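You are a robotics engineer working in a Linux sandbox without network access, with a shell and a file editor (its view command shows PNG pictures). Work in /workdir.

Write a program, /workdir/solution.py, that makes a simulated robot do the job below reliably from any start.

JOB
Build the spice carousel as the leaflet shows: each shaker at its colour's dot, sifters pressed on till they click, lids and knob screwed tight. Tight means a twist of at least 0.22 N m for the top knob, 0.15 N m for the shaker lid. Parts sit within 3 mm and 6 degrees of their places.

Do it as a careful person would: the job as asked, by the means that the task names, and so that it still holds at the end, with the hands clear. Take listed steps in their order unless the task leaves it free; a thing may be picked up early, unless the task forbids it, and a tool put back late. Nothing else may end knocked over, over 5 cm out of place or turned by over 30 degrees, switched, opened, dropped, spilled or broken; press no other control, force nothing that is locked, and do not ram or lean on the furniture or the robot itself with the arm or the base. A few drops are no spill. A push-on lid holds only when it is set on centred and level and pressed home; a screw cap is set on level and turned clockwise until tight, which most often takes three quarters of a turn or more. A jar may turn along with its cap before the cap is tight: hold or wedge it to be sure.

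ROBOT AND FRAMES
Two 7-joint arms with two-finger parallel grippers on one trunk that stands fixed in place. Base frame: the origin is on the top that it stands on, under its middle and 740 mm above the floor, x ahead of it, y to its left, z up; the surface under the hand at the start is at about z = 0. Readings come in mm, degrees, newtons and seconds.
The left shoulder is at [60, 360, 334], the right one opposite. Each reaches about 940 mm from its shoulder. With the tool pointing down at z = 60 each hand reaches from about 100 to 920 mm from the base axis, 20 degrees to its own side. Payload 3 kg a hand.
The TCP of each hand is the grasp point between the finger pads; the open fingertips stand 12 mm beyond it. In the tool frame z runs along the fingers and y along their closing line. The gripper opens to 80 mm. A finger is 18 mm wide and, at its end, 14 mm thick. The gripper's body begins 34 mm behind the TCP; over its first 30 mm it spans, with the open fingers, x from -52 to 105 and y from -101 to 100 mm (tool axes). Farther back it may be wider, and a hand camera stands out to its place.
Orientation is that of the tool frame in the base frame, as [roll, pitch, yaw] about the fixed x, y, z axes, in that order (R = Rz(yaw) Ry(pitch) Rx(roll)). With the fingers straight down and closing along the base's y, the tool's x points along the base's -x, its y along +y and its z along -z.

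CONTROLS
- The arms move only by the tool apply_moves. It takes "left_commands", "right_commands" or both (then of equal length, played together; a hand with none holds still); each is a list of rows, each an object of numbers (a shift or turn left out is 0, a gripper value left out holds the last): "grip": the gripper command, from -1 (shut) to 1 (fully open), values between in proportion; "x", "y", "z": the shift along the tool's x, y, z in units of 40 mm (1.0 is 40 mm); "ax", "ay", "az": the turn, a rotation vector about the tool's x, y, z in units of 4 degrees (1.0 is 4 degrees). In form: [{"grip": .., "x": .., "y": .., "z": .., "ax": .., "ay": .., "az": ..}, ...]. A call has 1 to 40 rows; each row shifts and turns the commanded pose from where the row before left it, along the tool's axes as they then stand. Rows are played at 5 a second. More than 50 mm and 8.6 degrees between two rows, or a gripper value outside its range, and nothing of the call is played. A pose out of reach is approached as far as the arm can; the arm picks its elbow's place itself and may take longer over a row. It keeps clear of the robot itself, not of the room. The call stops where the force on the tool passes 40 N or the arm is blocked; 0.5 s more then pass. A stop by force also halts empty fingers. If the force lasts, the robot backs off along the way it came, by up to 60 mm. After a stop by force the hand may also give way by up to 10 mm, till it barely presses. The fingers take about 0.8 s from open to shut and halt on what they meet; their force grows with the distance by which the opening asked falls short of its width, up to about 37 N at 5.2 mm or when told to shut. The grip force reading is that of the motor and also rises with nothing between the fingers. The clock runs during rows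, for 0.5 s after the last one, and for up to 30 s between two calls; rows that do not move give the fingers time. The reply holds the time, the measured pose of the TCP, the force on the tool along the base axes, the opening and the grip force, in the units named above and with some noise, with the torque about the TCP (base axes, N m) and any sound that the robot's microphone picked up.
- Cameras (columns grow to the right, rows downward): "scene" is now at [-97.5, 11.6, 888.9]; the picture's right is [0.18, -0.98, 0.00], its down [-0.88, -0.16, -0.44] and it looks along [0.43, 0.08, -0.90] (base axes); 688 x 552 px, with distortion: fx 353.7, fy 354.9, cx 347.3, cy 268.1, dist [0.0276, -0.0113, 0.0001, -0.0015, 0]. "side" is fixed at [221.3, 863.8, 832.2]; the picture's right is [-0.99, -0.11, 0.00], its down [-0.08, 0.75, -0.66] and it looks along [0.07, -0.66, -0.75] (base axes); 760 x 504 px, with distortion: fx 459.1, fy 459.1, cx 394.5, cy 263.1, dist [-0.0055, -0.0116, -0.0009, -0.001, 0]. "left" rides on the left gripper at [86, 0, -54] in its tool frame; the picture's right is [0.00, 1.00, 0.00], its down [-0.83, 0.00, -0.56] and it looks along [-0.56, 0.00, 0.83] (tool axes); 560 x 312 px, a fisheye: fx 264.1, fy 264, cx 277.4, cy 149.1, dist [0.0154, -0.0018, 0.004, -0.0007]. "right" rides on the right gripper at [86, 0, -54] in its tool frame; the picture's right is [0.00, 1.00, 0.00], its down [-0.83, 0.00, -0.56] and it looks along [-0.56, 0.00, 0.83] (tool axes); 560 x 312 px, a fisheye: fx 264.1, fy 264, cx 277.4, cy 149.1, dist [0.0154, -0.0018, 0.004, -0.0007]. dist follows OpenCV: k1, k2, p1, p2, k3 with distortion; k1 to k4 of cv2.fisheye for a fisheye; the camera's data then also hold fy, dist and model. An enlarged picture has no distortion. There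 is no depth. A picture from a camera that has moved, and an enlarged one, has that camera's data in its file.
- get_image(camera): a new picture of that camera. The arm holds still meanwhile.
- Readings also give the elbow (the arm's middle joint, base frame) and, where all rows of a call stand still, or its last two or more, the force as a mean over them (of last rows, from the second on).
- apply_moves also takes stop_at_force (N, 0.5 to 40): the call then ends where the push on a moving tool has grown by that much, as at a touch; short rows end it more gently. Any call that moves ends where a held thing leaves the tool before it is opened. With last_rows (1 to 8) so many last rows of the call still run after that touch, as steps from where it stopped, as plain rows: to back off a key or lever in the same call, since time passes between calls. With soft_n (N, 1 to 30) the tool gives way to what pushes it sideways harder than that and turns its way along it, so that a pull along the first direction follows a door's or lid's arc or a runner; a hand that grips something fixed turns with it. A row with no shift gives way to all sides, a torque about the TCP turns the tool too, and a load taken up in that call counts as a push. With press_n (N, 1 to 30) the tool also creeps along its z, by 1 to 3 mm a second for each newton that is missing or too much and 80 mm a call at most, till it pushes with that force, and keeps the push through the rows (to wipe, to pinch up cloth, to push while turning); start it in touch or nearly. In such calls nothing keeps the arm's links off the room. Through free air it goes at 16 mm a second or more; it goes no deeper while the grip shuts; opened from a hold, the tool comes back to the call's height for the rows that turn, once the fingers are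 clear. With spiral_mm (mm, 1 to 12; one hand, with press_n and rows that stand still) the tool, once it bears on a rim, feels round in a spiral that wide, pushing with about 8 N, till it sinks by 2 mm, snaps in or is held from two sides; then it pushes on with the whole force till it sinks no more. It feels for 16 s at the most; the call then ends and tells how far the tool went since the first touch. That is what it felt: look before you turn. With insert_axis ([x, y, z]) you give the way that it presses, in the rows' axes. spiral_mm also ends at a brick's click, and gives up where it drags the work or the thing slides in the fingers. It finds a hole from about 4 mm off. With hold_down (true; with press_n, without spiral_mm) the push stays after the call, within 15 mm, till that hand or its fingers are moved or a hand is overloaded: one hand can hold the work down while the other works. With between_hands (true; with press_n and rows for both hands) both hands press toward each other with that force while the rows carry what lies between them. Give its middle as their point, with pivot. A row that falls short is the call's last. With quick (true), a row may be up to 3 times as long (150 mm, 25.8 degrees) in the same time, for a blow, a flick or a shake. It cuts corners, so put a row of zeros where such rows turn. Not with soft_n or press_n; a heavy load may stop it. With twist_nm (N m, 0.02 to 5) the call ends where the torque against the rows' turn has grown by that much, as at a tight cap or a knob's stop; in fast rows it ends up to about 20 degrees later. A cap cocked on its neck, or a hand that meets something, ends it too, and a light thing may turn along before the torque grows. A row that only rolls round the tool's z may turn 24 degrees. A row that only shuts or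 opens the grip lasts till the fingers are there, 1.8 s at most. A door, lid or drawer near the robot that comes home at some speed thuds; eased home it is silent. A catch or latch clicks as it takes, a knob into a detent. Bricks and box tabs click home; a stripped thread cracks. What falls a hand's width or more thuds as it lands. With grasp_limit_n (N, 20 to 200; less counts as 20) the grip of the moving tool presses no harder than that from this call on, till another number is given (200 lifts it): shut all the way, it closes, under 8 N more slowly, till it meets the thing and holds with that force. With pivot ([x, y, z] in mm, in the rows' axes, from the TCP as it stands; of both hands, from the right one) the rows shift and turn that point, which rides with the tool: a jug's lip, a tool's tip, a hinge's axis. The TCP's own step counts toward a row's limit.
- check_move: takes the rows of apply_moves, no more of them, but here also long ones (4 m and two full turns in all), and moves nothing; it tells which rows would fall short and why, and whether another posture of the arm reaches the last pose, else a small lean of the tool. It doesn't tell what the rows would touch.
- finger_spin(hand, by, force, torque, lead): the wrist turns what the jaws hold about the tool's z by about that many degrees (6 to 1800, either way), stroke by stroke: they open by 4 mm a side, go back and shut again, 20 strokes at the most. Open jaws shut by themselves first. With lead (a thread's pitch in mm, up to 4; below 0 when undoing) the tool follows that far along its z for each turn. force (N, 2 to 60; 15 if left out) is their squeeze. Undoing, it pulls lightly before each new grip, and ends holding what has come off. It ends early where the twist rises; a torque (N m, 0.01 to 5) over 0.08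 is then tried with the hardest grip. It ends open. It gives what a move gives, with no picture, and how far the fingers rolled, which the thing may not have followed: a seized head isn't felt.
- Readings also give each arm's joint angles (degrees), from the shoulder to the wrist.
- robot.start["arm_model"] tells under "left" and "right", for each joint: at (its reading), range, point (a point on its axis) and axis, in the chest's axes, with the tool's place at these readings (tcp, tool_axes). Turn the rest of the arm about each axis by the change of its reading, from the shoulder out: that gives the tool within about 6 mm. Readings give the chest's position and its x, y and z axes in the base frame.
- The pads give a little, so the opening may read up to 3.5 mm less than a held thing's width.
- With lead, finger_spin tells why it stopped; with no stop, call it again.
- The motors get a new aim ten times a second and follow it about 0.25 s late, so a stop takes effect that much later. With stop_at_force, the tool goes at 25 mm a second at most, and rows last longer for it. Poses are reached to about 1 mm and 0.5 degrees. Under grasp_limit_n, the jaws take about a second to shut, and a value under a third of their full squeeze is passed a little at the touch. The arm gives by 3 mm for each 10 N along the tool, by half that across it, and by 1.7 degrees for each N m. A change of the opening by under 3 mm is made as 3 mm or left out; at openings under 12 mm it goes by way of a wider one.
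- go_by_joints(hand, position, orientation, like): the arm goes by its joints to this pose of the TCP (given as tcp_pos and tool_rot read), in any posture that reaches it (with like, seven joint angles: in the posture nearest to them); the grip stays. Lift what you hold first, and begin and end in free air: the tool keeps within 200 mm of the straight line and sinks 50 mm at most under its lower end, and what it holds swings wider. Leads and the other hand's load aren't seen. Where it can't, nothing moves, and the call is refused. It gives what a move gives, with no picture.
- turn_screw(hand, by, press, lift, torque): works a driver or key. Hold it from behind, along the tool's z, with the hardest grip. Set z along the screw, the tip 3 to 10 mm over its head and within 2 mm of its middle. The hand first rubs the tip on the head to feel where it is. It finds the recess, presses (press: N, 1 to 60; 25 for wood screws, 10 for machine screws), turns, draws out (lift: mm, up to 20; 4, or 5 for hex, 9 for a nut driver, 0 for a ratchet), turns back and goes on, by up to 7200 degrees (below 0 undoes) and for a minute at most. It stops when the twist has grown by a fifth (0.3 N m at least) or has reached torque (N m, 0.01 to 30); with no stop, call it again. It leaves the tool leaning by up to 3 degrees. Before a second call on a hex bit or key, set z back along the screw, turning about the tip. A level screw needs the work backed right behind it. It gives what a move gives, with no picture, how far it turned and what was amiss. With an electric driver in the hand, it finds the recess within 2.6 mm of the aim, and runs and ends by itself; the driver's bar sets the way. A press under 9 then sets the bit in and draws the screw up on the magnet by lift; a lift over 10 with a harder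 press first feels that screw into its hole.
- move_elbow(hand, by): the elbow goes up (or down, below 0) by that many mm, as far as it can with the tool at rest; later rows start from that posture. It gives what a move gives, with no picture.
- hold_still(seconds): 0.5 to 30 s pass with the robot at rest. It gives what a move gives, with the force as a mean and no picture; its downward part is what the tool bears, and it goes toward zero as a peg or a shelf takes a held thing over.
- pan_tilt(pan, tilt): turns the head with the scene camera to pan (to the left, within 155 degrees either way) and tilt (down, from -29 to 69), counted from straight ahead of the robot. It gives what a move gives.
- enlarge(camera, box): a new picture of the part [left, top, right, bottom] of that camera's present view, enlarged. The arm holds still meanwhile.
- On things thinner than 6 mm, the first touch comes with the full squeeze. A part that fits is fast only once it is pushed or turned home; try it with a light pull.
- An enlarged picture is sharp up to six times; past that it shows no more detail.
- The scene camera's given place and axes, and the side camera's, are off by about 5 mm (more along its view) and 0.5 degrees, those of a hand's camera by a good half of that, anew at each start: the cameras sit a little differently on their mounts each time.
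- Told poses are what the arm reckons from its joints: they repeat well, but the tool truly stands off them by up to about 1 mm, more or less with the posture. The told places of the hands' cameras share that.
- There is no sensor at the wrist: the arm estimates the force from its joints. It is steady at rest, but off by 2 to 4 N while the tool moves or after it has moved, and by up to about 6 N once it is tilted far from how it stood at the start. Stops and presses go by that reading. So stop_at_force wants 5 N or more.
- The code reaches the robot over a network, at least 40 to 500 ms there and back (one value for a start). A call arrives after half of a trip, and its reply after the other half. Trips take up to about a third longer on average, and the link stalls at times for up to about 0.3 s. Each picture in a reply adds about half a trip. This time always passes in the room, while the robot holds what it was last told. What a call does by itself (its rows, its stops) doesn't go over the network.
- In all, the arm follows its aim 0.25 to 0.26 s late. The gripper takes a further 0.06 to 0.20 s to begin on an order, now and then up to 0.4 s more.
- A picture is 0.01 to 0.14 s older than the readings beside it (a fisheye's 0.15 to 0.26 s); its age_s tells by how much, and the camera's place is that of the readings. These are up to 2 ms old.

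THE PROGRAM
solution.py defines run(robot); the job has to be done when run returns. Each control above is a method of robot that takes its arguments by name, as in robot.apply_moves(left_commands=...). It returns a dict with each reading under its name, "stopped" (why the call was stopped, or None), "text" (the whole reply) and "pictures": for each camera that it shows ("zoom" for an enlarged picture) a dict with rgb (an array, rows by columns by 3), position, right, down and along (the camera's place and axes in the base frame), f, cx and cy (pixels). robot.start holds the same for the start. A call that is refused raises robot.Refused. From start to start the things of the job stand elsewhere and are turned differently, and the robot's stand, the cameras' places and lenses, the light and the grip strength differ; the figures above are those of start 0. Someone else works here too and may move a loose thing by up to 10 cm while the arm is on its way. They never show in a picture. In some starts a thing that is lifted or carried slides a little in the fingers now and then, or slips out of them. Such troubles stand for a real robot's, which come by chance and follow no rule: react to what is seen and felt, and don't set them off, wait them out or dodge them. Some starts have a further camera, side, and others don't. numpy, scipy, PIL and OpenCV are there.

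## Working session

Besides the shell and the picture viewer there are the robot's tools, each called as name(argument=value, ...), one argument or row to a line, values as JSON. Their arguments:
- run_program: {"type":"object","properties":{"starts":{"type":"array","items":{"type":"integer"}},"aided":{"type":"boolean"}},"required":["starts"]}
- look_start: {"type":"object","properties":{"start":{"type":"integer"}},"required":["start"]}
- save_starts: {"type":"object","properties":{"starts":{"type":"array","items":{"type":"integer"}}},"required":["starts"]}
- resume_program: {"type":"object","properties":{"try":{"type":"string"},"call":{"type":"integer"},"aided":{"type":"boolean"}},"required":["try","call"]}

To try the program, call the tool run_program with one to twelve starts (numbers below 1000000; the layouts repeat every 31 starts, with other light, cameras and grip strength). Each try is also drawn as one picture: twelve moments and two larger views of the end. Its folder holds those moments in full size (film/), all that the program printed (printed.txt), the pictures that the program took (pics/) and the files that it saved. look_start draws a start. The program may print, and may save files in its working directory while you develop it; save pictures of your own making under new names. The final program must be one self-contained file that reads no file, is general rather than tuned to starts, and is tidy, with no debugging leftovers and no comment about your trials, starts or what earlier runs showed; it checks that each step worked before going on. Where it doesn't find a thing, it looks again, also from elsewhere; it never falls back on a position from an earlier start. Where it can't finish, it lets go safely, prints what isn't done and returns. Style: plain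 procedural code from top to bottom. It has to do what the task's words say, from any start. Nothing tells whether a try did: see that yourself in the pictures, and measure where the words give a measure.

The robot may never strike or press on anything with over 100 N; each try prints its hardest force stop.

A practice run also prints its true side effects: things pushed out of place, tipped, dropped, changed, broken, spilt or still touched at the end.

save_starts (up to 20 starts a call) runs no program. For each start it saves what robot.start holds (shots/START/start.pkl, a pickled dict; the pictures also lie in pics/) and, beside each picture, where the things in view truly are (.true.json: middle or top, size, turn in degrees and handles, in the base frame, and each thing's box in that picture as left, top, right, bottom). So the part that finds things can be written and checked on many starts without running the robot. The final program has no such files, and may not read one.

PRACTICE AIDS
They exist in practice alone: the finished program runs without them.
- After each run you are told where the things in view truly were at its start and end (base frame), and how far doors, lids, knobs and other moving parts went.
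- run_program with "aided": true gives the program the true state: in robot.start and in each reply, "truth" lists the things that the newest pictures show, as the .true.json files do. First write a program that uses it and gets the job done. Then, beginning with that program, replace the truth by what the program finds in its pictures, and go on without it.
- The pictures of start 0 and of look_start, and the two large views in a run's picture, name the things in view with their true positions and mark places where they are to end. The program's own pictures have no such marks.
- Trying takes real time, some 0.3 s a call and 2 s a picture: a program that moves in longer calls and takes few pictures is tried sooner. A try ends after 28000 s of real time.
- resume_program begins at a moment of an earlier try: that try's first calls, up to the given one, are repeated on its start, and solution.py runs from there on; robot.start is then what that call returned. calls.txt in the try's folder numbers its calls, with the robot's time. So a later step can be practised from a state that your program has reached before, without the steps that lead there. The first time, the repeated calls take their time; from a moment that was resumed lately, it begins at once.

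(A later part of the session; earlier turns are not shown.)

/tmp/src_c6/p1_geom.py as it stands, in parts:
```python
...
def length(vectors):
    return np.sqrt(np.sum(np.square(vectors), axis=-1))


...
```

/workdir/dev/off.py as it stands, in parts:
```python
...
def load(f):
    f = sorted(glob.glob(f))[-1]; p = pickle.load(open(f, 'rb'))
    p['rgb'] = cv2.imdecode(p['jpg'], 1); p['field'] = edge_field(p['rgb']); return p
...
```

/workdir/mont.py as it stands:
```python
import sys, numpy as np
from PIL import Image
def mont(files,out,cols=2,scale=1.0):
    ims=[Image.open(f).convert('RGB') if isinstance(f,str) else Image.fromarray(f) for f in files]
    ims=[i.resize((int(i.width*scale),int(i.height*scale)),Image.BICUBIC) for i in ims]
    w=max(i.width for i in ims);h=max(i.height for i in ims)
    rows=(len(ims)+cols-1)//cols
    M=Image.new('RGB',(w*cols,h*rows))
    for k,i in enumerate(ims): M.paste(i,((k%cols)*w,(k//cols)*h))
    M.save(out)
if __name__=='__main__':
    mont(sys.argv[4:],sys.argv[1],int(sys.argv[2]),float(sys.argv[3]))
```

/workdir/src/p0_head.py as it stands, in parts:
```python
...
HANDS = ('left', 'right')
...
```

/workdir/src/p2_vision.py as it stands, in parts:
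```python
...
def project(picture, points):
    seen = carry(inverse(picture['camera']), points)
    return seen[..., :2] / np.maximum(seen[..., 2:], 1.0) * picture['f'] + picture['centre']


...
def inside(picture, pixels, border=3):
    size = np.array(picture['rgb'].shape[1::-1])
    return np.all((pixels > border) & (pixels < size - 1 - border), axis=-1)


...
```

```bash
cd /workdir && cat dev/off.py dev/debug.py dev/mk dev/ev dev/show dev/ed.py dev/fake.py; ls runs | tail -30; ls dev
```

```text
# offline helpers: loads the src parts as one namespace
import glob, pickle, sys, time, json
import numpy as np
np.set_printoptions(precision=2, suppress=True, linewidth=170)
for _f in sorted(glob.glob('/workdir/src/p*.py')):
    exec(compile(open(_f).read(), _f, 'exec'))
sys.path.insert(0, '/workdir')
from mont import mont
def oldpic(f, d=np.zeros(6), gap=80):
    p = pickle.load(open(f, 'rb')) if isinstance(f, str) else f
    R = np.c_[p['right'], p['down'], p['along']]; u, _, vt = np.linalg.svd(R)
    C = np.eye(4); C[:3, :3] = u @ vt; C[:3, 3] = p['position']
    C = C @ shift(*d[:3]) @ turn(*d[3:])
    hand = []
    if 'tcp' in p:
        T = np.eye(4); T[:3, 3], T[:3, :3] = p['tcp']; hand = hand_solids(T, gap)
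    return dict(rgb=p['rgb'], camera=C, f=p['f'], centre=np.array([p['cx'], p['cy']]), field=edge_field(p['rgb']), hand=hand)
def overlay(pic, items, scale=1.0):
    im = cv2.resize(pic['rgb'], None, fx=scale, fy=scale, interpolation=cv2.INTER_CUBIC)
    for kind, pose in items:
        pts = edges_in_view(pic, kind, pose)[0]
        for u in (project(pic, carry(pose, pts)) + 0.5) * scale - 0.5:
            cv2.circle(im, (int(u[0] * 16), int(u[1] * 16)), 14, (0, 255, 0), -1, cv2.LINE_AA, 4)
    return im
def startpic(s, cam='scene'):
    p = pickle.load(open('/workdir/shots/%d/start.pkl' % s, 'rb'))['pictures'].get(cam)
    if p is None: return None
    K = np.array([[p['f'], 0, p['cx']], [0, p['fy'], p['cy']], [0, 0, 1]]); K2 = K.copy(); K2[1, 1] = p['f']
    rgb = cv2.undistort(p['rgb'], K, np.array(p['dist']), None, K2)
    return picture_from(dict(p, rgb=rgb), told_camera(p), [])
def topview(pic, z=0, x=(-50, 900), y=(-750, 900), res=2.5):
    X, Y = np.meshgrid(np.arange(x[1], x[0], -res), np.arange(y[1], y[0], -res), indexing='ij')
    return sample(pic['rgb'], project(pic, np.dstack([X, Y, 0 * X + z])))
def truth_of(s):
    seen = {}
    for f in glob.glob(f'/workdir/shots/{s}/pics/*.true.json'):
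        for t in json.load(open(f))['things']: seen[(t['name'], tuple(t['centre']))] = t
    short = {'carousel foot': 'foot', 'glide ring': 'ring', 'jar rack': 'rack', 'handle sleeve': 'sleeve', 'top knob': 'knob', 'shaker lid': 'lid', 'sifter': 'sifter'}
    return [(short.get(n, 'shaker'), n.split()[0], np.array(c[:2]), t['yaw']) for (n, c), t in seen.items()]
def survey_of(s):
    d = pickle.load(open(sorted(glob.glob('/workdir/runs/*_start%d/survey.pkl' % s))[-1], 'rb'))
    for p in d['pics']: p['field'] = edge_field(p['rgb'])
    return d
def load(f):
    f = sorted(glob.glob(f))[-1]; p = pickle.load(open(f, 'rb'))
    p['rgb'] = cv2.imdecode(p['jpg'], 1); p['field'] = edge_field(p['rgb']); return p
def show(run, numbers, cols=3, scale=0.75, plain=False):
    ims = []
    for n in numbers:
        p = load('/workdir/runs/%s/e%03d_*.pkl' % (run, n)); im = p['rgb'].copy()
        for kind, pose in ([] if plain else p['items']):
            pts = edges_in_view(p, kind, pose)[0][::2]
            for u in project(p, carry(pose, pts)): cv2.circle(im, (int(u[0] * 16), int(u[1] * 16)), 16, (0, 255, 0), -1, cv2.LINE_AA, 4)
        cv2.putText(im, str(n), (5, 25), 0, 0.9, (255, 255, 0), 2); ims.append(im)
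    mont(ims, '/workdir/v/a.png', cols, scale)


# ================================================================ development logging
import pickle, os, time, traceback
np.set_printoptions(precision=1, suppress=True, linewidth=200)
DBG = dict(n=0, depth=0)
def log(*a):
    with open('log.txt', 'a') as f: print('%6.1f c%d' % (bot.get('time_s', 0), DBG.get('calls', 0)), ' ' * DBG['depth'], *a, file=f)
def ps(pose): return '(%.1f %.1f %.1f y%.1f t%.1f)' % (*pose[:3, 3], bearing(pose[:3, 0]), tilt_of(pose))
def hs(pose): return '(%.1f %.1f %.1f h%.1f l%.1f)' % (*pose[:3, 3], heading_of(pose), lean_of(pose))
def keep(pic, name, items=(), **extra):
    DBG['n'] += 1
    d = {k: v for k, v in pic.items() if k not in ('field', 'rgb')}
    d.update(jpg=cv2.imencode('.jpg', pic['rgb'], [1, 93])[1], items=[(k, p.copy()) for k, p in items], **extra)
    pickle.dump(d, open('e%03d_%s.pkl' % (DBG['n'], name), 'wb'))
    return 'e%03d' % DBG['n']
def traced(name, before=None, after=None):
    inner = globals()[name]
    def outer(*a, **k):
        if before: log(name, before(*a, **k)); DBG['depth'] += 1
        try: r = inner(*a, **k)
        except Exception as e:
            if not getattr(e, 'logged', 0): log('!!', name, repr(e)[:300]); e.logged = 1
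            raise
        finally:
            if before: DBG['depth'] -= 1
        if after: log(name, '->', after(r, *a, **k))
        return r
    globals()[name] = outer
_call = call
def call(control, **k):
    r = _call(control, **k); DBG['calls'] = DBG.get('calls', 0) + 1
    std = ('time_s', 'left_', 'right_', 'chest', 'head', 'left joints', 'right joints', 'stopped in', 'stops so far')
    rest = [l[:200] for l in r['text'].splitlines() if not l.startswith(std)] if control != 'enlarge' else []
    if r['stopped'] or rest:
        h = k.get('hand') or ('left' if 'left_commands' in k else 'right')
        log('  .', (r['stopped'] or '').split(';')[0].replace('the force on the tool changed by as much as was asked', 'touch')[11:170], rest or '', hs(tool(h)), 'F', r[h + '_wrist_force'], 'M', r[h + '_moment'], 'gap', gap_of(h))
    return r
def st(h): return '%s F%s M%s gap %s' % (hs(tool(h)), bot[h + '_wrist_force'], bot[h + '_moment'], gap_of(h))
traced('take_in', None, lambda r, p: keep(p, 'wide', [(t['kind'], t['pose']) for t in things], room=list(room), fitted=[(t['kind'], t['pose']) for t in fitted()]) + ' ' + ' '.join('%s(%.0f,%.0f)' % (t['kind'], *place_of(t)[:2]) for t in loose() if t['seen'] == bot['time_s'] and 'tool' in p) + ' | %d loose' % len(loose()))
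traced('locate', None, lambda r, h, t, *a: '%s %s %s was %s w %.2f' % (keep(bot['picture'], t['kind'], [(t['kind'], r[0])], guess=t['pose'], others=[(o['kind'], o['pose']) for o in things if o is not t]), t['kind'], ps(r[0]), ps(t['pose']), r[1]))
traced('fit_in_hand', None, lambda r, p, kind, pose, reach: '%s %s reach %s shift %s turn %s w %.2f' % (keep(p, 'held' + kind, [(kind, r[0])], guess=pose), kind, reach, (r[0][:3, 3] - pose[:3, 3]) @ p['tool'][:3, :3], rotation_vector(r[0] @ inverse(pose)) @ p['tool'][:3, :3], r[1]))
traced('calibrate', lambda h: h, lambda r, h: np.array2string(hands[h]['mount'], precision=2))
traced('correct_head', None, lambda r, o, f: '%s %s leaflet %s table %s' % (keep(o, 'overview', room=list(room)), ps(bot['head_error']), ps(inverse(room[2][0])), [float(bot['table'][k]) for k in ('back', 'right', 'left')]))
traced('choose_site', None, lambda r, f: '%s foot %s' % (r, place_of(f)))
traced('plan_carry', None, lambda r, t, s: '%s %s %s' % (t['kind'], place_of(t), r and (r[0], hs(r[1]), ps(seat_pose(r[2])))))
traced('next_part', lambda k: '=========== ' + k); traced('fit_screwed'); traced('fit_sifter'); traced('fit_stacked'); traced('grip_anew', None, lambda r, h, *a: st(h))
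traced('take', lambda h, t, g: h + ' ' + t['kind'], lambda r, h, *a: st(h))
traced('bring', lambda h, s: h, lambda r, h, s: 'stroke %s over %.1f off %s %s J %s' % (r, height_over(h, s), ((tool(h) @ hands[h]['load']['grip'])[:2, 3] - seat_pose(s)[:2, 3]), st(h), joints_of(h).round()))
traced('tighten', None, lambda r, h, c, asked, angle, torque: '%s angle %s limit %.2f %s' % (r, angle, torque, st(h)))
traced('screw_down', None, lambda r, h, *a: '%s %s' % (r, st(h)))
traced('twist', None, lambda r, h, asked: '%.2f lag %.1f Fz %.1f %s' % (r, wrap(heading_of(tool(h)) - asked), push_of(h), hs(tool(h))))
traced('press_sifter', None, lambda r, h, l: '%s' % clicked())
traced('read_dots', None, lambda r, *a: r)
traced('spice_of', None, lambda r, c, k: '%s %s' % (r, c.round(2).tolist()))
traced('put_down', lambda h, s: '%s %s' % (h, seat_pose(s)[:2, 3]))
traced('lower_onto', None, lambda r, h, s, *a: '%s over %.1f %s' % (r, height_over(h, s), st(h)))
traced('recover', lambda: '')
traced('find_carousel', lambda: ''); traced('search', None, None); traced('travel', None, None); traced('check_seated', None, None)
_persist = persist
def persist(step, *a):
    pickle.dump((things, hands, room, {k: v for k, v in bot.items() if k not in ('robot', 'pictures', 'picture')}, DBG, bot['robot'].start), open('state_c%04d.pkl' % DBG.get('calls', 0), 'wb'))
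    return _persist(step, *a)
RESUME = None
def restore(robot):
    t, h, r, b, d, start = pickle.load(open(RESUME, 'rb'))
    now = {k: v for k, v in robot.start.items() if k != 'pictures'}
    robot.start.update(start)
    things[:] = t; hands.update(h); room[:] = r; bot.update(b, robot=robot); bot.update(now); DBG.update(d)
_set_up, _survey = set_up, survey
def set_up(robot): restore(robot) if RESUME else _set_up(robot)
def survey(): return RESUME or _survey()
_run = run
def run(robot):
    t0 = time.process_time()
    try: _run(robot)
    except Exception: log(traceback.format_exc()); raise
    log('END cpu %.0f' % (time.process_time() - t0), [(t['kind'], t.get('spice'), ps(t['pose'])) for t in fitted()])
_swing = swing_to
def swing_to(h, p):
    n = DBG.get('calls', 0); _swing(h, p)
    if DBG.get('calls', 0) > n + 1 or abs(joints_of(h)[2]) > 15: log('swing_to odd', hs(p), joints_of(h).round())
#!/bin/bash
# mk [run call]: builds the logging version, optionally resuming from a checkpoint
cd /workdir; python3 dev/build.py dev/debug.py
if [ -n "$1" ]; then f=$(ls /workdir/runs/$1*/state_c$(printf %04d $2).pkl); sed -i "s#^RESUME = None#RESUME = '$f'#" solution.py; echo $f; fi
#!/bin/bash
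# ev RUN: notable events of a batch
for d in /workdir/runs/$1_*; do echo "== $(basename $d) $(tail -1 $d/log.txt | cut -c1-30)"; grep -a "!!\|Traceback\|Error\|odd\|crack\|blocked\|left the tool\|press_sifter -> False\|screw_down -> None\|leant" $d/log.txt | cut -c1-${2:-170} | head -${3:-14}; done
#!/usr/bin/env python3
import sys
exec(open('/workdir/dev/off.py').read())
a=[x for x in sys.argv[2:] if x!='plain']
n=len(a); show(sys.argv[1],[int(x) for x in a],2 if n<=4 else 3 if n<=6 else 4,1 if n<=2 else .75 if n<=6 else .55,'plain' in sys.argv)
import re, glob
def _where(pattern):
    hits = [f for f in sorted(glob.glob('/workdir/src/p*.py')) if re.search(pattern, open(f).read(), re.M)]
    assert len(hits) == 1, (pattern, hits)
    return hits[0]
def sub(old, new):
    path = _where(re.escape(old)); s = open(path).read()
    assert s.count(old) == 1, (path, old[:60], s.count(old))
    open(path, 'w').write(s.replace(old, new))
def subdef(name, new):
    path = _where(r'^def %s\(' % name); s = open(path).read()
    m = re.search(r'^def %s\(.*?(?=^def |^@|^# ---|\Z)' % name, s, re.S | re.M)
    open(path, 'w').write(s[:m.start()] + (new.strip('\n') + '\n\n\n' if new.strip() else '') + s[m.end():])
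#!/usr/bin/env python3
"""fake.py STATE_START SEED...: runs the planner on a kinematic stand-in for the robot"""
import sys, copy, os, io, contextlib
exec(open('/workdir/dev/off.py').read())
class Refused(Exception): pass
W = dict(truth=[], log=[], calls=0)
def setpose(h, T, joints):
    bot[h + '_tcp_pos'] = T[:3, 3].tolist(); bot[h + '_tool_rot'] = Rotation.from_matrix(T[:3, :3]).as_euler('xyz', degrees=True).tolist()
    bot[h + '_joint angles'] = joints.tolist()
def call(control, **k):
    W['calls'] += 1; bot['time_s'] += 1; bot['stopped'] = None
    if control == 'go_by_joints':
        setpose(k['hand'], pose_of(k['position'], k['orientation']), np.array(k['like']))
    if control == 'apply_moves':
        h = 'left' if 'left_commands' in k else 'right'; T = tool(h); j = joints_of(h)
        for r in k[h + '_commands']:
            T = T @ shift(*[40 * r.get(a, 0) for a in 'xyz']) @ turn(*[4 * r.get(a, 0) for a in ('ax', 'ay', 'az')])
            if 'grip' in r: bot[h + '_finger_gap'] = (r['grip'] + 1) * 40 or W.get('width', 0)
        j, spare = posture(h, T, j)
        if spare < -1: W['log'].append('LIMIT %s %s %.0f' % (h, T[:3, 3].round(), spare))
        setpose(h, T, j)
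    return bot
def snap(hand, point, radius): return dict(point=np.array(point), radius=radius)
def scene_snap(point, radius): return dict(point=np.array(point), radius=radius)
def take_in(p):
    for t in W['truth']:
        if not t['fitted'] and apart(place_of(t), p['point']) < 200:
            t['seen'] = bot['time_s']
            if not any(t is o for o in things): things.append(t)
    bot['time_s'] += 0.1
def locate(hand, thing, reach, swing=0):
    bot['picture'] = None; W['width'] = GRIP[thing['kind']][1]; W['last'] = thing
    return thing['pose'].copy(), 0.8
def fit_in_hand(picture, kind, pose, reach): return pose, 0.8
def snap_load(*a): return None
def read_label(*a): return W['last']['name']
def read_dots(*a): return dict(zip(DOTS, range(5)))
def clicked(): return True
def look_at_seats(*a): pass
def screw_down(hand, seat, stroke, free): W["strokes"].append(int(stroke)); return 9999
_put = put_down
def put_down(hand, spot):
    t = hands[hand]['load']['thing']; W['moves'].append('%s%s>%s' % (t['kind'], place_of(t)[:2].astype(int), seat_pose(spot)[:2, 3].astype(int))); _put(hand, spot)
def state(s):
    d = sorted(glob.glob('/workdir/runs/01[78]_start%d' % s))[-1]
    for f in sorted(glob.glob(d + '/state_c*.pkl')):
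        st = pickle.load(open(f, 'rb'))
        if len(st[0]) >= 20 and st[3].get('site') is None and st[1]['right']['mount'].any(): best = st
    return best, d
def trial(s, seed):
    (t, h, r, b, _, start), d = state(s)
    class R: pass
    robot = R(); robot.start = start; robot.Refused = Refused
    set_up(robot); map_room(load(d + '/e*_overview.pkl')); bot['stopped'] = None
    for hand in HANDS:
        T = hand_pose(*PARK[hand]); setpose(hand, T, posture(hand, T)[0]); hands[hand]['aim'] = T
    rng = np.random.default_rng(seed); names = iter(DOTS); placed = []; left = dict(COUNT)
    for x in sorted(t, key=lambda x: (-RADIUS[x['kind']], x['blur'])):
        if not left[x['kind']]: continue
        left[x['kind']] -= 1
        for k in range(300 if seed else 0):
            p = place_of(x) * [1, 1, 0] + np.r_[rng.normal(0, 50 + k / 5, 2), 0]
            tb = bot['table']; R_ = RADIUS[x['kind']]
            if (distance(p + [0, 0, 20], room) > R_ + 12 and 80 < p[0] < tb['back'] - R_ - 30 and tb['right'] + R_ + 30 < p[1] < tb['left'] - R_ - 30
                    and distance(p + [0, 0, 120], room[2:3]) > R_ and all(apart(p, place_of(o)) > R_ + RADIUS[o['kind']] + 25 for o in placed)):
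                x['pose'] = shift(*p) @ turn(z=rng.uniform(0, 360)); break
        x['pose'][2, 3] = 0; x['seen'] = 0
        if x['kind'] == 'shaker': x['name'] = next(names)
        placed.append(x)
    W.update(truth=placed, log=[], moves=[], strokes=[], calls=0); things[:] = placed
    t0 = time.time(); out = io.StringIO()
    with contextlib.redirect_stdout(out):
        while due() and persist(advance): pass
        persist(withdraw)
    msgs = [l.split(': ', 1)[1] for l in out.getvalue().splitlines()]
    print(s, seed, 'DUE %s %s' % (due()[0], [place_of(x)[:2].round() for x in loose(due()[0])]) if due() else 'ok', '%.0fs' % (time.time() - t0), 'site', bot['site'] is not None and bot['site'][:2].round(), 'moves', len(W['moves']), 'strokes', W['strokes'], {m: msgs.count(m) for m in msgs}, W['log'][:3], flush=True)
    if os.environ.get('V'): print(W['moves'])
if __name__ == '__main__':
    for a in sys.argv[1:]:
        s, seed = map(int, a.split(':')); trial(s, seed)
018_start1
018_start2
018_start3
018_start5
018_start6
018_start7
018_start8
019_start6
020_start6
021_start6
022_start8
023_start0
023_start3
024_start3
024_start34
025_start3
025_start39
026_start0
026_start13
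026_start2
026_start3
027_start13
028_start1
028_start10
028_start13
028_start2
028_start4
028_start5
028_start7
028_start9
base0.py
build.py
debug.py
ed.py
ev
exp1.py
exp2.py
exp3.py
exp4.py
exp5.py
exp6.py
explib.py
fake.py
meas.py
mk
off.py
p
pa.py
pb.py
probe1.py
probe2.py
probe3.py
show
```

```bash
cd /workdir && grep -a -H "left the tool\|slipped" runs/02[3-8]*/log.txt | cut -c1-260 | head -40; sed -n '/c1[0-9][0-9] /,$p' runs/028_start7/log.txt | grep -a -n -B12 -A8 "slipped" | cut -c1-200 | head -60
```

```text
runs/023_start0/log.txt: 441.6 c294      . row 2 (right hand): the held thing left the tool ['heard: thud'] (176.7 153.0 119.4 h179.8 l-11.9) F [-1.7, -2.5, 1.4] M [0.23, -0.47, -0.08] gap 26.2
runs/023_start0/log.txt: 441.6 c294    !! travel Setback('the ring has slipped out of the fingers')
runs/025_start3/log.txt: 404.6 c298    . row 5 (left hand): the held thing left the tool  (303.3 123.9 138.3 h51.4 l27.5) F [-0.5, 0.4, 1.2] M [0.09, -0.01, 0.0] gap 0.0
runs/026_start13/log.txt: 222.3 c150      . row 5 (right hand): the held thing left the tool  (197.3 239.9 81.7 h-49.8 l12.1) F [0.1, -1.0, -0.1] M [0.09, 0.02, 0.19] gap 13.9
runs/026_start13/log.txt: 222.3 c150    !! take Setback('the ring has slipped out of the fingers')
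runs/026_start13/log.txt: 743.4 c483    !! travel Setback('the knob has slipped out of the fingers')
runs/026_start13/log.txt: 816.0 c521    !! travel Setback('the knob has slipped out of the fingers')
runs/026_start13/log.txt: 892.9 c555      . row 2 (right hand): the held thing left the tool  (453.8 -126.8 125.9 h-49.8 l0.1) F [-1.0, 0.4, 0.1] M [-0.13, -0.06, 0.2] gap 21.7
runs/026_start13/log.txt: 892.9 c555    !! travel Setback('the knob has slipped out of the fingers')
runs/026_start3/log.txt: 268.6 c204      . row 5 (right hand): the held thing left the tool  (187.2 164.8 82.9 h260.0 l-0.0) F [-2.3, -1.3, 0.3] M [0.26, -0.12, -0.18] gap 29.2
runs/026_start3/log.txt: 268.6 c204    !! take Setback('the ring has slipped out of the fingers')
runs/026_start3/log.txt: 337.5 c261      . ft hand): the held thing left the tool ['stopped (left hand): the held thing left the tool; the commanded pose is now the measured one'] (350.1 433.1 218.9 h169.4 l-24.7) F [-1.3, 1.7, -1.1] M [-0.12, 0.0, 0.11] gap 0
runs/026_start3/log.txt: 337.5 c261    !! travel Setback('the rack has slipped out of the fingers')
runs/028_start13/log.txt: 274.5 c165    . row 4 (right hand): the held thing left the tool  (509.0 119.3 67.5 h190.3 l0.1) F [0.1, 0.2, -0.8] M [0.02, -0.04, 0.0] gap 0.0
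runs/028_start7/log.txt: 223.7 c126    . row 5 (left hand): the held thing left the tool  (507.1 254.6 124.3 h170.1 l0.1) F [-1.1, -0.4, 0.2] M [0.26, -0.06, -0.07] gap 0.0
runs/028_start9/log.txt: 874.7 c440     . row 5 (right hand): the held thing left the tool  (445.2 -40.9 147.2 h210.6 l12.1) F [-1.2, -0.7, 0.1] M [0.12, -0.16, -0.04] gap 0.0
runs/028_start9/log.txt: 874.7 c440   !! bring Setback('the shaker has slipped out of the fingers')
```

```bash
cd /workdir && grep -a -n -B14 -A14 "c126 .*left the tool" runs/028_start7/log.txt | cut -c1-220;  grep -a -n -B10 -A12 "c440 .*left the tool" runs/028_start9/log.txt | cut -c1-220; cat runs/028_start7/printed.txt | head; sed -n 124,128p runs/028_start7/calls.txt | cut -c1-300
```

```text
40- 157.6 c93  plan_carry -> shaker [406.7  77.5  -1. ] ('right', '(406.7 77.5 76.5 h235.3 l-0.0)', '(440.0 20.0 0.0 y0.0 t0.0)')
41- 157.6 c93  take right shaker
42- 164.6 c96   locate -> e032 shaker (406.3 77.9 0.4 y-15.2 t0.0) was (406.7 77.5 -1.0 y-14.7 t0.0) w 0.79
43- 170.0 c100   fit_in_hand -> e033 shaker reach 3 shift [-0.1 -0.3  0.6] turn [ 0.3  0.2 -0.3] w 0.67
44- 170.0 c100  take -> (406.0 77.4 76.3 h235.6 l0.0) F[1.1, 0.5, -0.6] M[0.19, 0.26, 0.14] gap 34.9
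45- 172.3 c101  put_down right [440.  20.]
46- 176.6 c105   fit_in_hand -> e034 shaker reach 2 shift [-1.  -0.3 -0.3] turn [ 0.2 -0.9 -0. ] w 0.70
47- 188.8 c112  take_in -> e035 foot(384,214) shaker(440,20) shaker(497,97) ring(251,329) lid(355,3) lid(246,177) lid(224,95) sleeve(505,256) sifter(145,141) knob(458,346) | 20 loose
48- 209.6 c118  take_in -> e036 foot(386,214) shaker(497,96) sleeve(506,255) knob(461,346) | 20 loose
49- 209.6 c118  plan_carry -> sleeve [505.8 255.    0.1] ('left', '(505.8 255.0 54.0 h170.0 l-0.0)', '(560.0 580.0 0.0 y0.0 t0.0)')
50- 209.6 c118  take left sleeve
51- 216.6 c121   locate -> e037 sleeve (506.5 254.7 -0.2 y0.0 t0.0) was (505.8 255.0 0.1 y0.0 t0.0) w 0.82
52- 221.5 c125   fit_in_hand -> e038 sleeve reach 3 shift [-0.1 -0.1 -0.5] turn [-0.  -0.3 -0. ] w 0.75
53- 221.5 c125  take -> (507.0 254.8 53.7 h170.1 l-0.0) F[-1.2, 0.2, 3.2] M[0.06, -0.19, -0.07] gap 26.0
54: 223.7 c126    . row 5 (left hand): the held thing left the tool  (507.1 254.6 124.3 h170.1 l0.1) F [-1.1, -0.4, 0.2] M [0.26, -0.06, -0.07] gap 0.0
55- 223.7 c126  recover 
56- 235.9 c134  take_in -> e039 foot(384,213) shaker(440,20) shaker(497,97) ring(251,329) lid(355,3) lid(246,177) lid(224,95) sifter(146,141) knob(458,346) | 19 loose
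57- 247.1 c137  take_in -> e040 foot(384,214) ring(251,329) lid(246,178) lid(225,96) lid(354,3) sifter(255,-80) sifter(232,14) sifter(145,142) sifter(110,67) knob(457,347) | 19 loose
58- 247.1 c137  plan_carry -> lid [245.8 177.6   1.2] ('right', '(245.8 177.6 22.0 h250.0 l-0.0)', '(340.0 -80.0 0.0 y0.0 t0.0)')
59- 247.1 c137  take right lid
60- 256.0 c142   locate -> e041 lid (245.8 177.7 -0.1 y0.0 t0.0) was (245.8 177.6 1.2 y0.0 t0.0) w 0.72
61- 261.3 c146   fit_in_hand -> e042 lid reach 3 shift [-0.9  0.1  0.4] turn [ 0.  -0.8 -0. ] w 0.69
62- 261.3 c146  take -> (246.3 177.3 21.7 h249.8 l-0.0) F[0.3, -0.8, -0.2] M[0.11, 0.04, 0.2] gap 42.6
63- 263.6 c147  put_down right [340. -80.]
64- 268.2 c151   fit_in_hand -> e043 lid reach 2 shift [0.1 0.1 0.3] turn [-0.   0.2  0. ] w 0.73
65- 281.1 c159  take_in -> e044 foot(384,213) shaker(440,20) shaker(497,97) ring(251,329) lid(355,3) lid(224,95) sifter(145,141) knob(458,346) | 19 loose
66- 293.6 c162  take_in -> e045 foot(383,211) shaker(463,-61) shaker(438,-153) shaker(440,19) shaker(496,97) lid(354,2) lid(341,-80) lid(332,-171) sifter(255,-82) sifter(232,13) | 19 loose
67- 293.6 c162  plan_carry -> lid [354.    1.9   1.2] ('right', '(354.0 1.9 22.0 h210.0 l-0.0)', '(300.0 0.0 0.0 y0.0 t0.0)')
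68- 293.6 c162  take right lid
203- 847.3 c424  next_part =========== shaker
204- 855.5 c429   take_in -> e094 shaker(456,-34) shaker(450,-160) lid(360,-50) lid(330,-123) sifter(258,-41) | 15 loose
205- 861.3 c432   locate -> e095 shaker (455.9 -34.3 1.1 y-20.7 t0.0) was (456.2 -34.3 -1.2 y-19.3 t0.0) w 0.76
206- 861.3 c432   spice_of -> oregano [0.18, 0.61, 0.07]
207- 861.3 c432   plan_carry -> shaker [456.2 -34.3  -1.2] ('right', '(456.2 -34.3 78.2 h210.7 l12.0)', '(347.5 134.7 29.3 y-83.3 t0.0)')
208- 861.3 c432  take right shaker
209- 866.1 c435   locate -> e096 shaker (456.3 -34.0 0.5 y-20.0 t0.0) was (456.2 -34.3 -1.2 y-19.3 t0.0) w 0.73
210- 872.1 c439   fit_in_hand -> e097 shaker reach 3 shift [-0.4 -0.2 -0.4] turn [ 0.1  0.1 -0.7] w 0.67
211- 872.1 c439  take -> (456.7 -33.8 78.4 h210.7 l12.2) F[-1.0, -1.2, 3.8] M[0.14, -0.08, 0.08] gap 34.9
212- 872.1 c439  bring right
213: 874.7 c440     . row 5 (right hand): the held thing left the tool  (445.2 -40.9 147.2 h210.6 l12.1) F [-1.2, -0.7, 0.1] M [0.12, -0.16, -0.04] gap 0.0
214- 874.7 c440   !! bring Setback('the shaker has slipped out of the fingers')
215- 874.7 c440  recover 
216- 877.6 c442  find_carousel 
217- 882.9 c445   locate -> e098 rack (340.6 200.0 22.7 y-11.3 t0.0) was (339.8 200.4 23.3 y-11.3 t0.0) w 0.89
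218- 882.9 c445  next_part =========== shaker
219- 889.3 c448   take_in -> e099 shaker(450,-160) shaker(382,-224) shaker(550,-290) lid(308,-204) lid(379,-348) | 14 loose
220- 895.4 c451   locate -> e100 shaker (449.7 -159.2 0.1 y13.8 t0.0) was (449.8 -159.7 -0.8 y14.8 t0.0) w 0.77
221- 895.4 c451   spice_of -> paprika [1.0, 0.52, 0.03]
222- 895.4 c451   plan_carry -> shaker [ 449.8 -159.7   -0.8] ('right', '(449.8 -159.7 78.2 h204.8 l12.0)', '(405.4 187.0 29.3 y-11.3 t0.0)')
223- 895.4 c451  take right shaker
224- 901.4 c454   locate -> e101 shaker (449.6 -159.6 1.1 y14.7 t0.0) was (449.8 -159.7 -0.8 y14.8 t0.0) w 0.81
225- 907.3 c458   fit_in_hand -> e102 shaker reach 3 shift [-0.7 -0.1 -0.5] turn [ 0.2 -0.3  0.1] w 0.67
89 s: no part to check the camera on
224 s: the sleeve has slipped out of the fingers
504 s: the fingers have missed the rack
835 s: a part is nowhere to be seen
1108 s: a part is nowhere to be seen
1373 s: a part is nowhere to be seen
1643 s: a part is nowhere to be seen
1914 s: a part is nowhere to be seen
2182 s: a part is nowhere to be seen
2451 s: a part is nowhere to be seen
124 221.5 s apply_moves
125 221.7 s enlarge
126 223.7 s apply_moves
127 225.0 s apply_moves
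128 226.3 s apply_moves
```

```bash
cd /workdir && ls runs/028_start7 | grep -v "^e[0-9]" | head -30; ls runs/028_start7/e0[34]*; ls runs/028_start9/e09* runs/028_start9/e10*; cat shots/0/pics/*scene*.true.json | head -50
```

```text
calls.txt
film
film.png
log.txt
pics
printed.txt
solution.py
state_c0000.pkl
state_c0015.pkl
state_c0048.pkl
state_c0084.pkl
state_c0229.pkl
state_c0264.pkl
state_c0321.pkl
state_c2131.pkl
runs/028_start7/e030_wide.pkl
runs/028_start7/e031_wide.pkl
runs/028_start7/e032_shaker.pkl
runs/028_start7/e033_heldshaker.pkl
runs/028_start7/e034_heldshaker.pkl
runs/028_start7/e035_wide.pkl
runs/028_start7/e036_wide.pkl
runs/028_start7/e037_sleeve.pkl
runs/028_start7/e038_heldsleeve.pkl
runs/028_start7/e039_wide.pkl
runs/028_start7/e040_wide.pkl
runs/028_start7/e041_lid.pkl
runs/028_start7/e042_heldlid.pkl
runs/028_start7/e043_heldlid.pkl
runs/028_start7/e044_wide.pkl
runs/028_start7/e045_wide.pkl
runs/028_start7/e046_lid.pkl
runs/028_start7/e047_heldlid.pkl
runs/028_start7/e048_heldlid.pkl
runs/028_start7/e049_wide.pkl
runs/028_start9/e090_rack.pkl
runs/028_start9/e091_heldshaker.pkl
runs/028_start9/e092_heldshaker.pkl
runs/028_start9/e093_shaker.pkl
runs/028_start9/e094_wide.pkl
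runs/028_start9/e095_shaker.pkl
runs/028_start9/e096_shaker.pkl
runs/028_start9/e097_heldshaker.pkl
runs/028_start9/e098_rack.pkl
runs/028_start9/e099_wide.pkl
runs/028_start9/e100_shaker.pkl
runs/028_start9/e101_shaker.pkl
runs/028_start9/e102_heldshaker.pkl
runs/028_start9/e103_rack.pkl
runs/028_start9/e104_heldshaker.pkl
runs/028_start9/e105_heldshaker.pkl
runs/028_start9/e106_shaker.pkl
runs/028_start9/e107_wide.pkl
runs/028_start9/e108_shaker.pkl
runs/028_start9/e109_shaker.pkl
{"time_s": 0.0, "things": [{"name": "carousel foot", "centre": [227.0, 332.0, 79.0], "size": [128.0, 128.0, 157.0], "yaw": 83.0, "tilt": 0, "foot_top_z": [0.0, 157.0], "box": [227, 255, 276, 305]}, {"name": "glide ring", "centre": [164.0, 153.0, 5.0], "size": [52.0, 49.0, 9.0], "yaw": 142.0, "tilt": 0, "foot_top_z": [0.0, 9.0], "box": [301, 306, 321, 326]}, {"name": "jar rack", "centre": [448.0, 515.0, 31.0], "size": [216.0, 216.0, 62.0], "yaw": -6.0, "tilt": 0, "foot_top_z": [0.0, 62.0], "box": [172, 171, 251, 237]}, {"name": "handle sleeve", "centre": [317.0, 208.0, 30.0], "size": [26.0, 25.0, 60.0], "yaw": -165.0, "tilt": 0, "foot_top_z": [0.0, 60.0], "box": [297, 247, 309, 265]}, {"name": "cumin shaker", "centre": [389.0, -247.0, 42.0], "size": [44.0, 44.0, 83.0], "yaw": -124.0, "tilt": 0, "foot_top_z": [0.0, 83.0], "box": [459, 245, 487, 273]}, {"name": "chilli shaker", "centre": [498.0, 112.0, 42.0], "size": [44.0, 44.0, 83.0], "yaw": -37.0, "tilt": 0, "foot_top_z": [0.0, 83.0], "box": [339, 191, 359, 220]}, {"name": "garlic shaker", "centre": [517.0, -303.0, 42.0], "size": [44.0, 44.0, 83.0], "yaw": -119.0, "tilt": 0, "foot_top_z": [0.0, 83.0], "box": [480, 207, 507, 236]}, {"name": "oregano shaker", "centre": [386.0, -86.0, 42.0], "size": [44.0, 44.0, 83.0], "yaw": 131.0, "tilt": 0, "foot_top_z":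 [0.0, 83.0], "box": [402, 236, 425, 265]}, {"name": "paprika shaker", "centre": [636.0, -132.0, 42.0], "size": [44.0, 44.0, 83.0], "yaw": -167.0, "tilt": 0, "foot_top_z": [0.0, 83.0], "box": [426, 166, 447, 193]}, {"name": "top knob", "centre": [431.0, 285.0, 12.0], "size": [34.0, 34.0, 24.0], "yaw": -143.0, "tilt": 0, "foot_top_z": [0.0, 24.0], "box": [280, 213, 293, 227]}, {"name": "sifter", "centre": [287.0, 149.0, 5.0], "size": [36.0, 36.0, 10.0], "yaw": 104.0, "tilt": 0, "foot_top_z": [0.0, 10.0], "box": [316, 266, 329, 280]}, {"name": "shaker lid", "centre": [331.0, 72.0, 12.0], "size": [44.0, 44.0, 24.0], "yaw": 147.0, "tilt": 0, "foot_top_z": [0.0, 25.0], "box": [345, 253, 361, 271]}, {"name": "sifter", "centre": [120.0, -2.0, 5.0], "size": [36.0, 36.0, 10.0], "yaw": -167.0, "tilt": 0, "foot_top_z": [0.0, 10.0], "box": [360, 335, 374, 351]}, {"name": "shaker lid", "centre": [310.0, -28.0, 12.0], "size": [44.0, 44.0, 24.0], "yaw": -169.0, "tilt": 0, "foot_top_z": [0.0, 25.0], "box": [379, 266, 396, 284]}, {"name": "sifter", "centre": [130.0, -133.0, 5.0], "size": [36.0, 36.0, 10.0], "yaw": -99.0, "tilt": 0, "foot_top_z": [0.0, 10.0], "box": [412, 341, 427, 356]}, {"name": "shaker lid", "centre": [459.0, -170.0, 12.0], "size": [44.0, 44.0, 24.0], "yaw": 154.0, "tilt": 0, "foot_top_z": [0.0, 25.0], "box": [435, 228, 452, 245]}]}
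```

```bash
cd /workdir && cp -r src /tmp/src_c7 && cat > /tmp/t1.py <<'EOF'
exec(open('/workdir/dev/off.py').read())
st = pickle.load(open('/workdir/runs/028_start7/state_c0321.pkl','rb'))
for h in HANDS: print(st[1][h]['limits'].T)
for run in ('028_start7','028_start9'):
    target = np.array([496,189,12.]) if run.endswith('7') else np.array([419,13,28.])
    n=0
    for f in sorted(glob.glob('/workdir/runs/%s/e*_wide.pkl'%run)):
        k=int(f.split('/e')[-1][:3])
        if k< (39 if run.endswith('7') else 99) or k>(130 if run.endswith('7') else 160): continue
        p=pickle.load(open(f,'rb')); p['rgb']=cv2.imdecode(p['jpg'],1)
        if inside(p, project(p,target),30): print(run,k,'tool' in p, p['rgb'].shape, round(p['f']/length(target-p['camera'][:3,3]),2), project(p,target))
EOF
python3 /tmp/t1.py
```

```text
[[-164.  -99. -164.    6. -164.  -33. -209.]
 [ 164.   99.  164.  174.  164.  179.  119.]]
[[-164.  -99. -164.    6. -164.  -33. -209.]
 [ 164.   99.  164.  174.  164.  179.  119.]]
028_start7 39 True (560, 560, 3) 1.05 [131.18 327.64]
028_start7 40 True (560, 560, 3) 0.93 [115.19 449.8 ]
028_start7 44 True (560, 560, 3) 1.05 [133.54 327.17]
028_start7 45 True (560, 560, 3) 0.94 [290.13 485.59]
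028_start7 49 True (560, 560, 3) 1.05 [132.24 328.01]
028_start7 50 True (560, 560, 3) 0.87 [174.68 516.87]
028_start7 54 True (560, 560, 3) 1.05 [131.65 328.67]
028_start7 55 True (560, 560, 3) 1.12 [184.21 142.03]
028_start7 59 True (560, 560, 3) 1.05 [131.01 330.74]
028_start7 60 True (560, 560, 3) 1.05 [131.01 330.74]
028_start7 61 True (560, 560, 3) 0.87 [179.29 515.73]
028_start7 89 False (548, 688, 3) 1.17 [ 74.26 186.7 ]
028_start7 90 False (548, 688, 3) 1.23 [446.29 297.93]
028_start7 95 True (560, 560, 3) 1.05 [241.43 380.1 ]
028_start7 98 True (560, 560, 3) 1.03 [265.12 419.01]
028_start7 100 True (560, 560, 3) 0.81 [477.77 526.86]
028_start7 113 False (548, 688, 3) 1.17 [ 74.26 186.7 ]
028_start7 114 False (548, 688, 3) 1.23 [446.29 297.93]
028_start7 119 True (560, 560, 3) 1.08 [137.91 168.62]
028_start7 122 True (560, 560, 3) 1.06 [ 95.75 181.43]
028_start7 124 True (560, 560, 3) 0.82 [ 79.26 521.89]
028_start7 125 True (560, 560, 3) 0.81 [ 63.7  518.38]
028_start9 99 True (560, 560, 3) 1.05 [476.8  305.86]
028_start9 107 True (560, 560, 3) 0.96 [510.29 390.23]
028_start9 125 True (560, 560, 3) 0.89 [441.12 500.86]
028_start9 131 False (548, 688, 3) 1.28 [270.38 350.54]
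028_start9 135 True (560, 560, 3) 1.03 [431.66 386.17]
028_start9 136 True (560, 560, 3) 1.19 [222.29 240.14]
028_start9 155 False (548, 688, 3) 1.28 [270.38 350.54]
028_start9 159 True (560, 560, 3) 1.03 [115.9  370.25]
028_start9 160 True (560, 560, 3) 1.2 [294.94 185.98]
```

```bash
cd /workdir && cat > /tmp/t2.py <<'EOF'
exec(open('/workdir/dev/off.py').read())
ims=[]
for run,ks in (('028_start7',(39,55,90,119)),('028_start9',(99,131,136,160))):
    for k in ks:
        p=load('/workdir/runs/%s/e%03d_*.pkl'%(run,k)); ims.append(cv2.resize(p['rgb'],(560,560)) if p['rgb'].shape[1]==560 else p['rgb'][:, 64:624])
mont(ims,'/workdir/v/a.png',4,0.8)
EOF
python3 /tmp/t2.py
```

```text
(no output)
```

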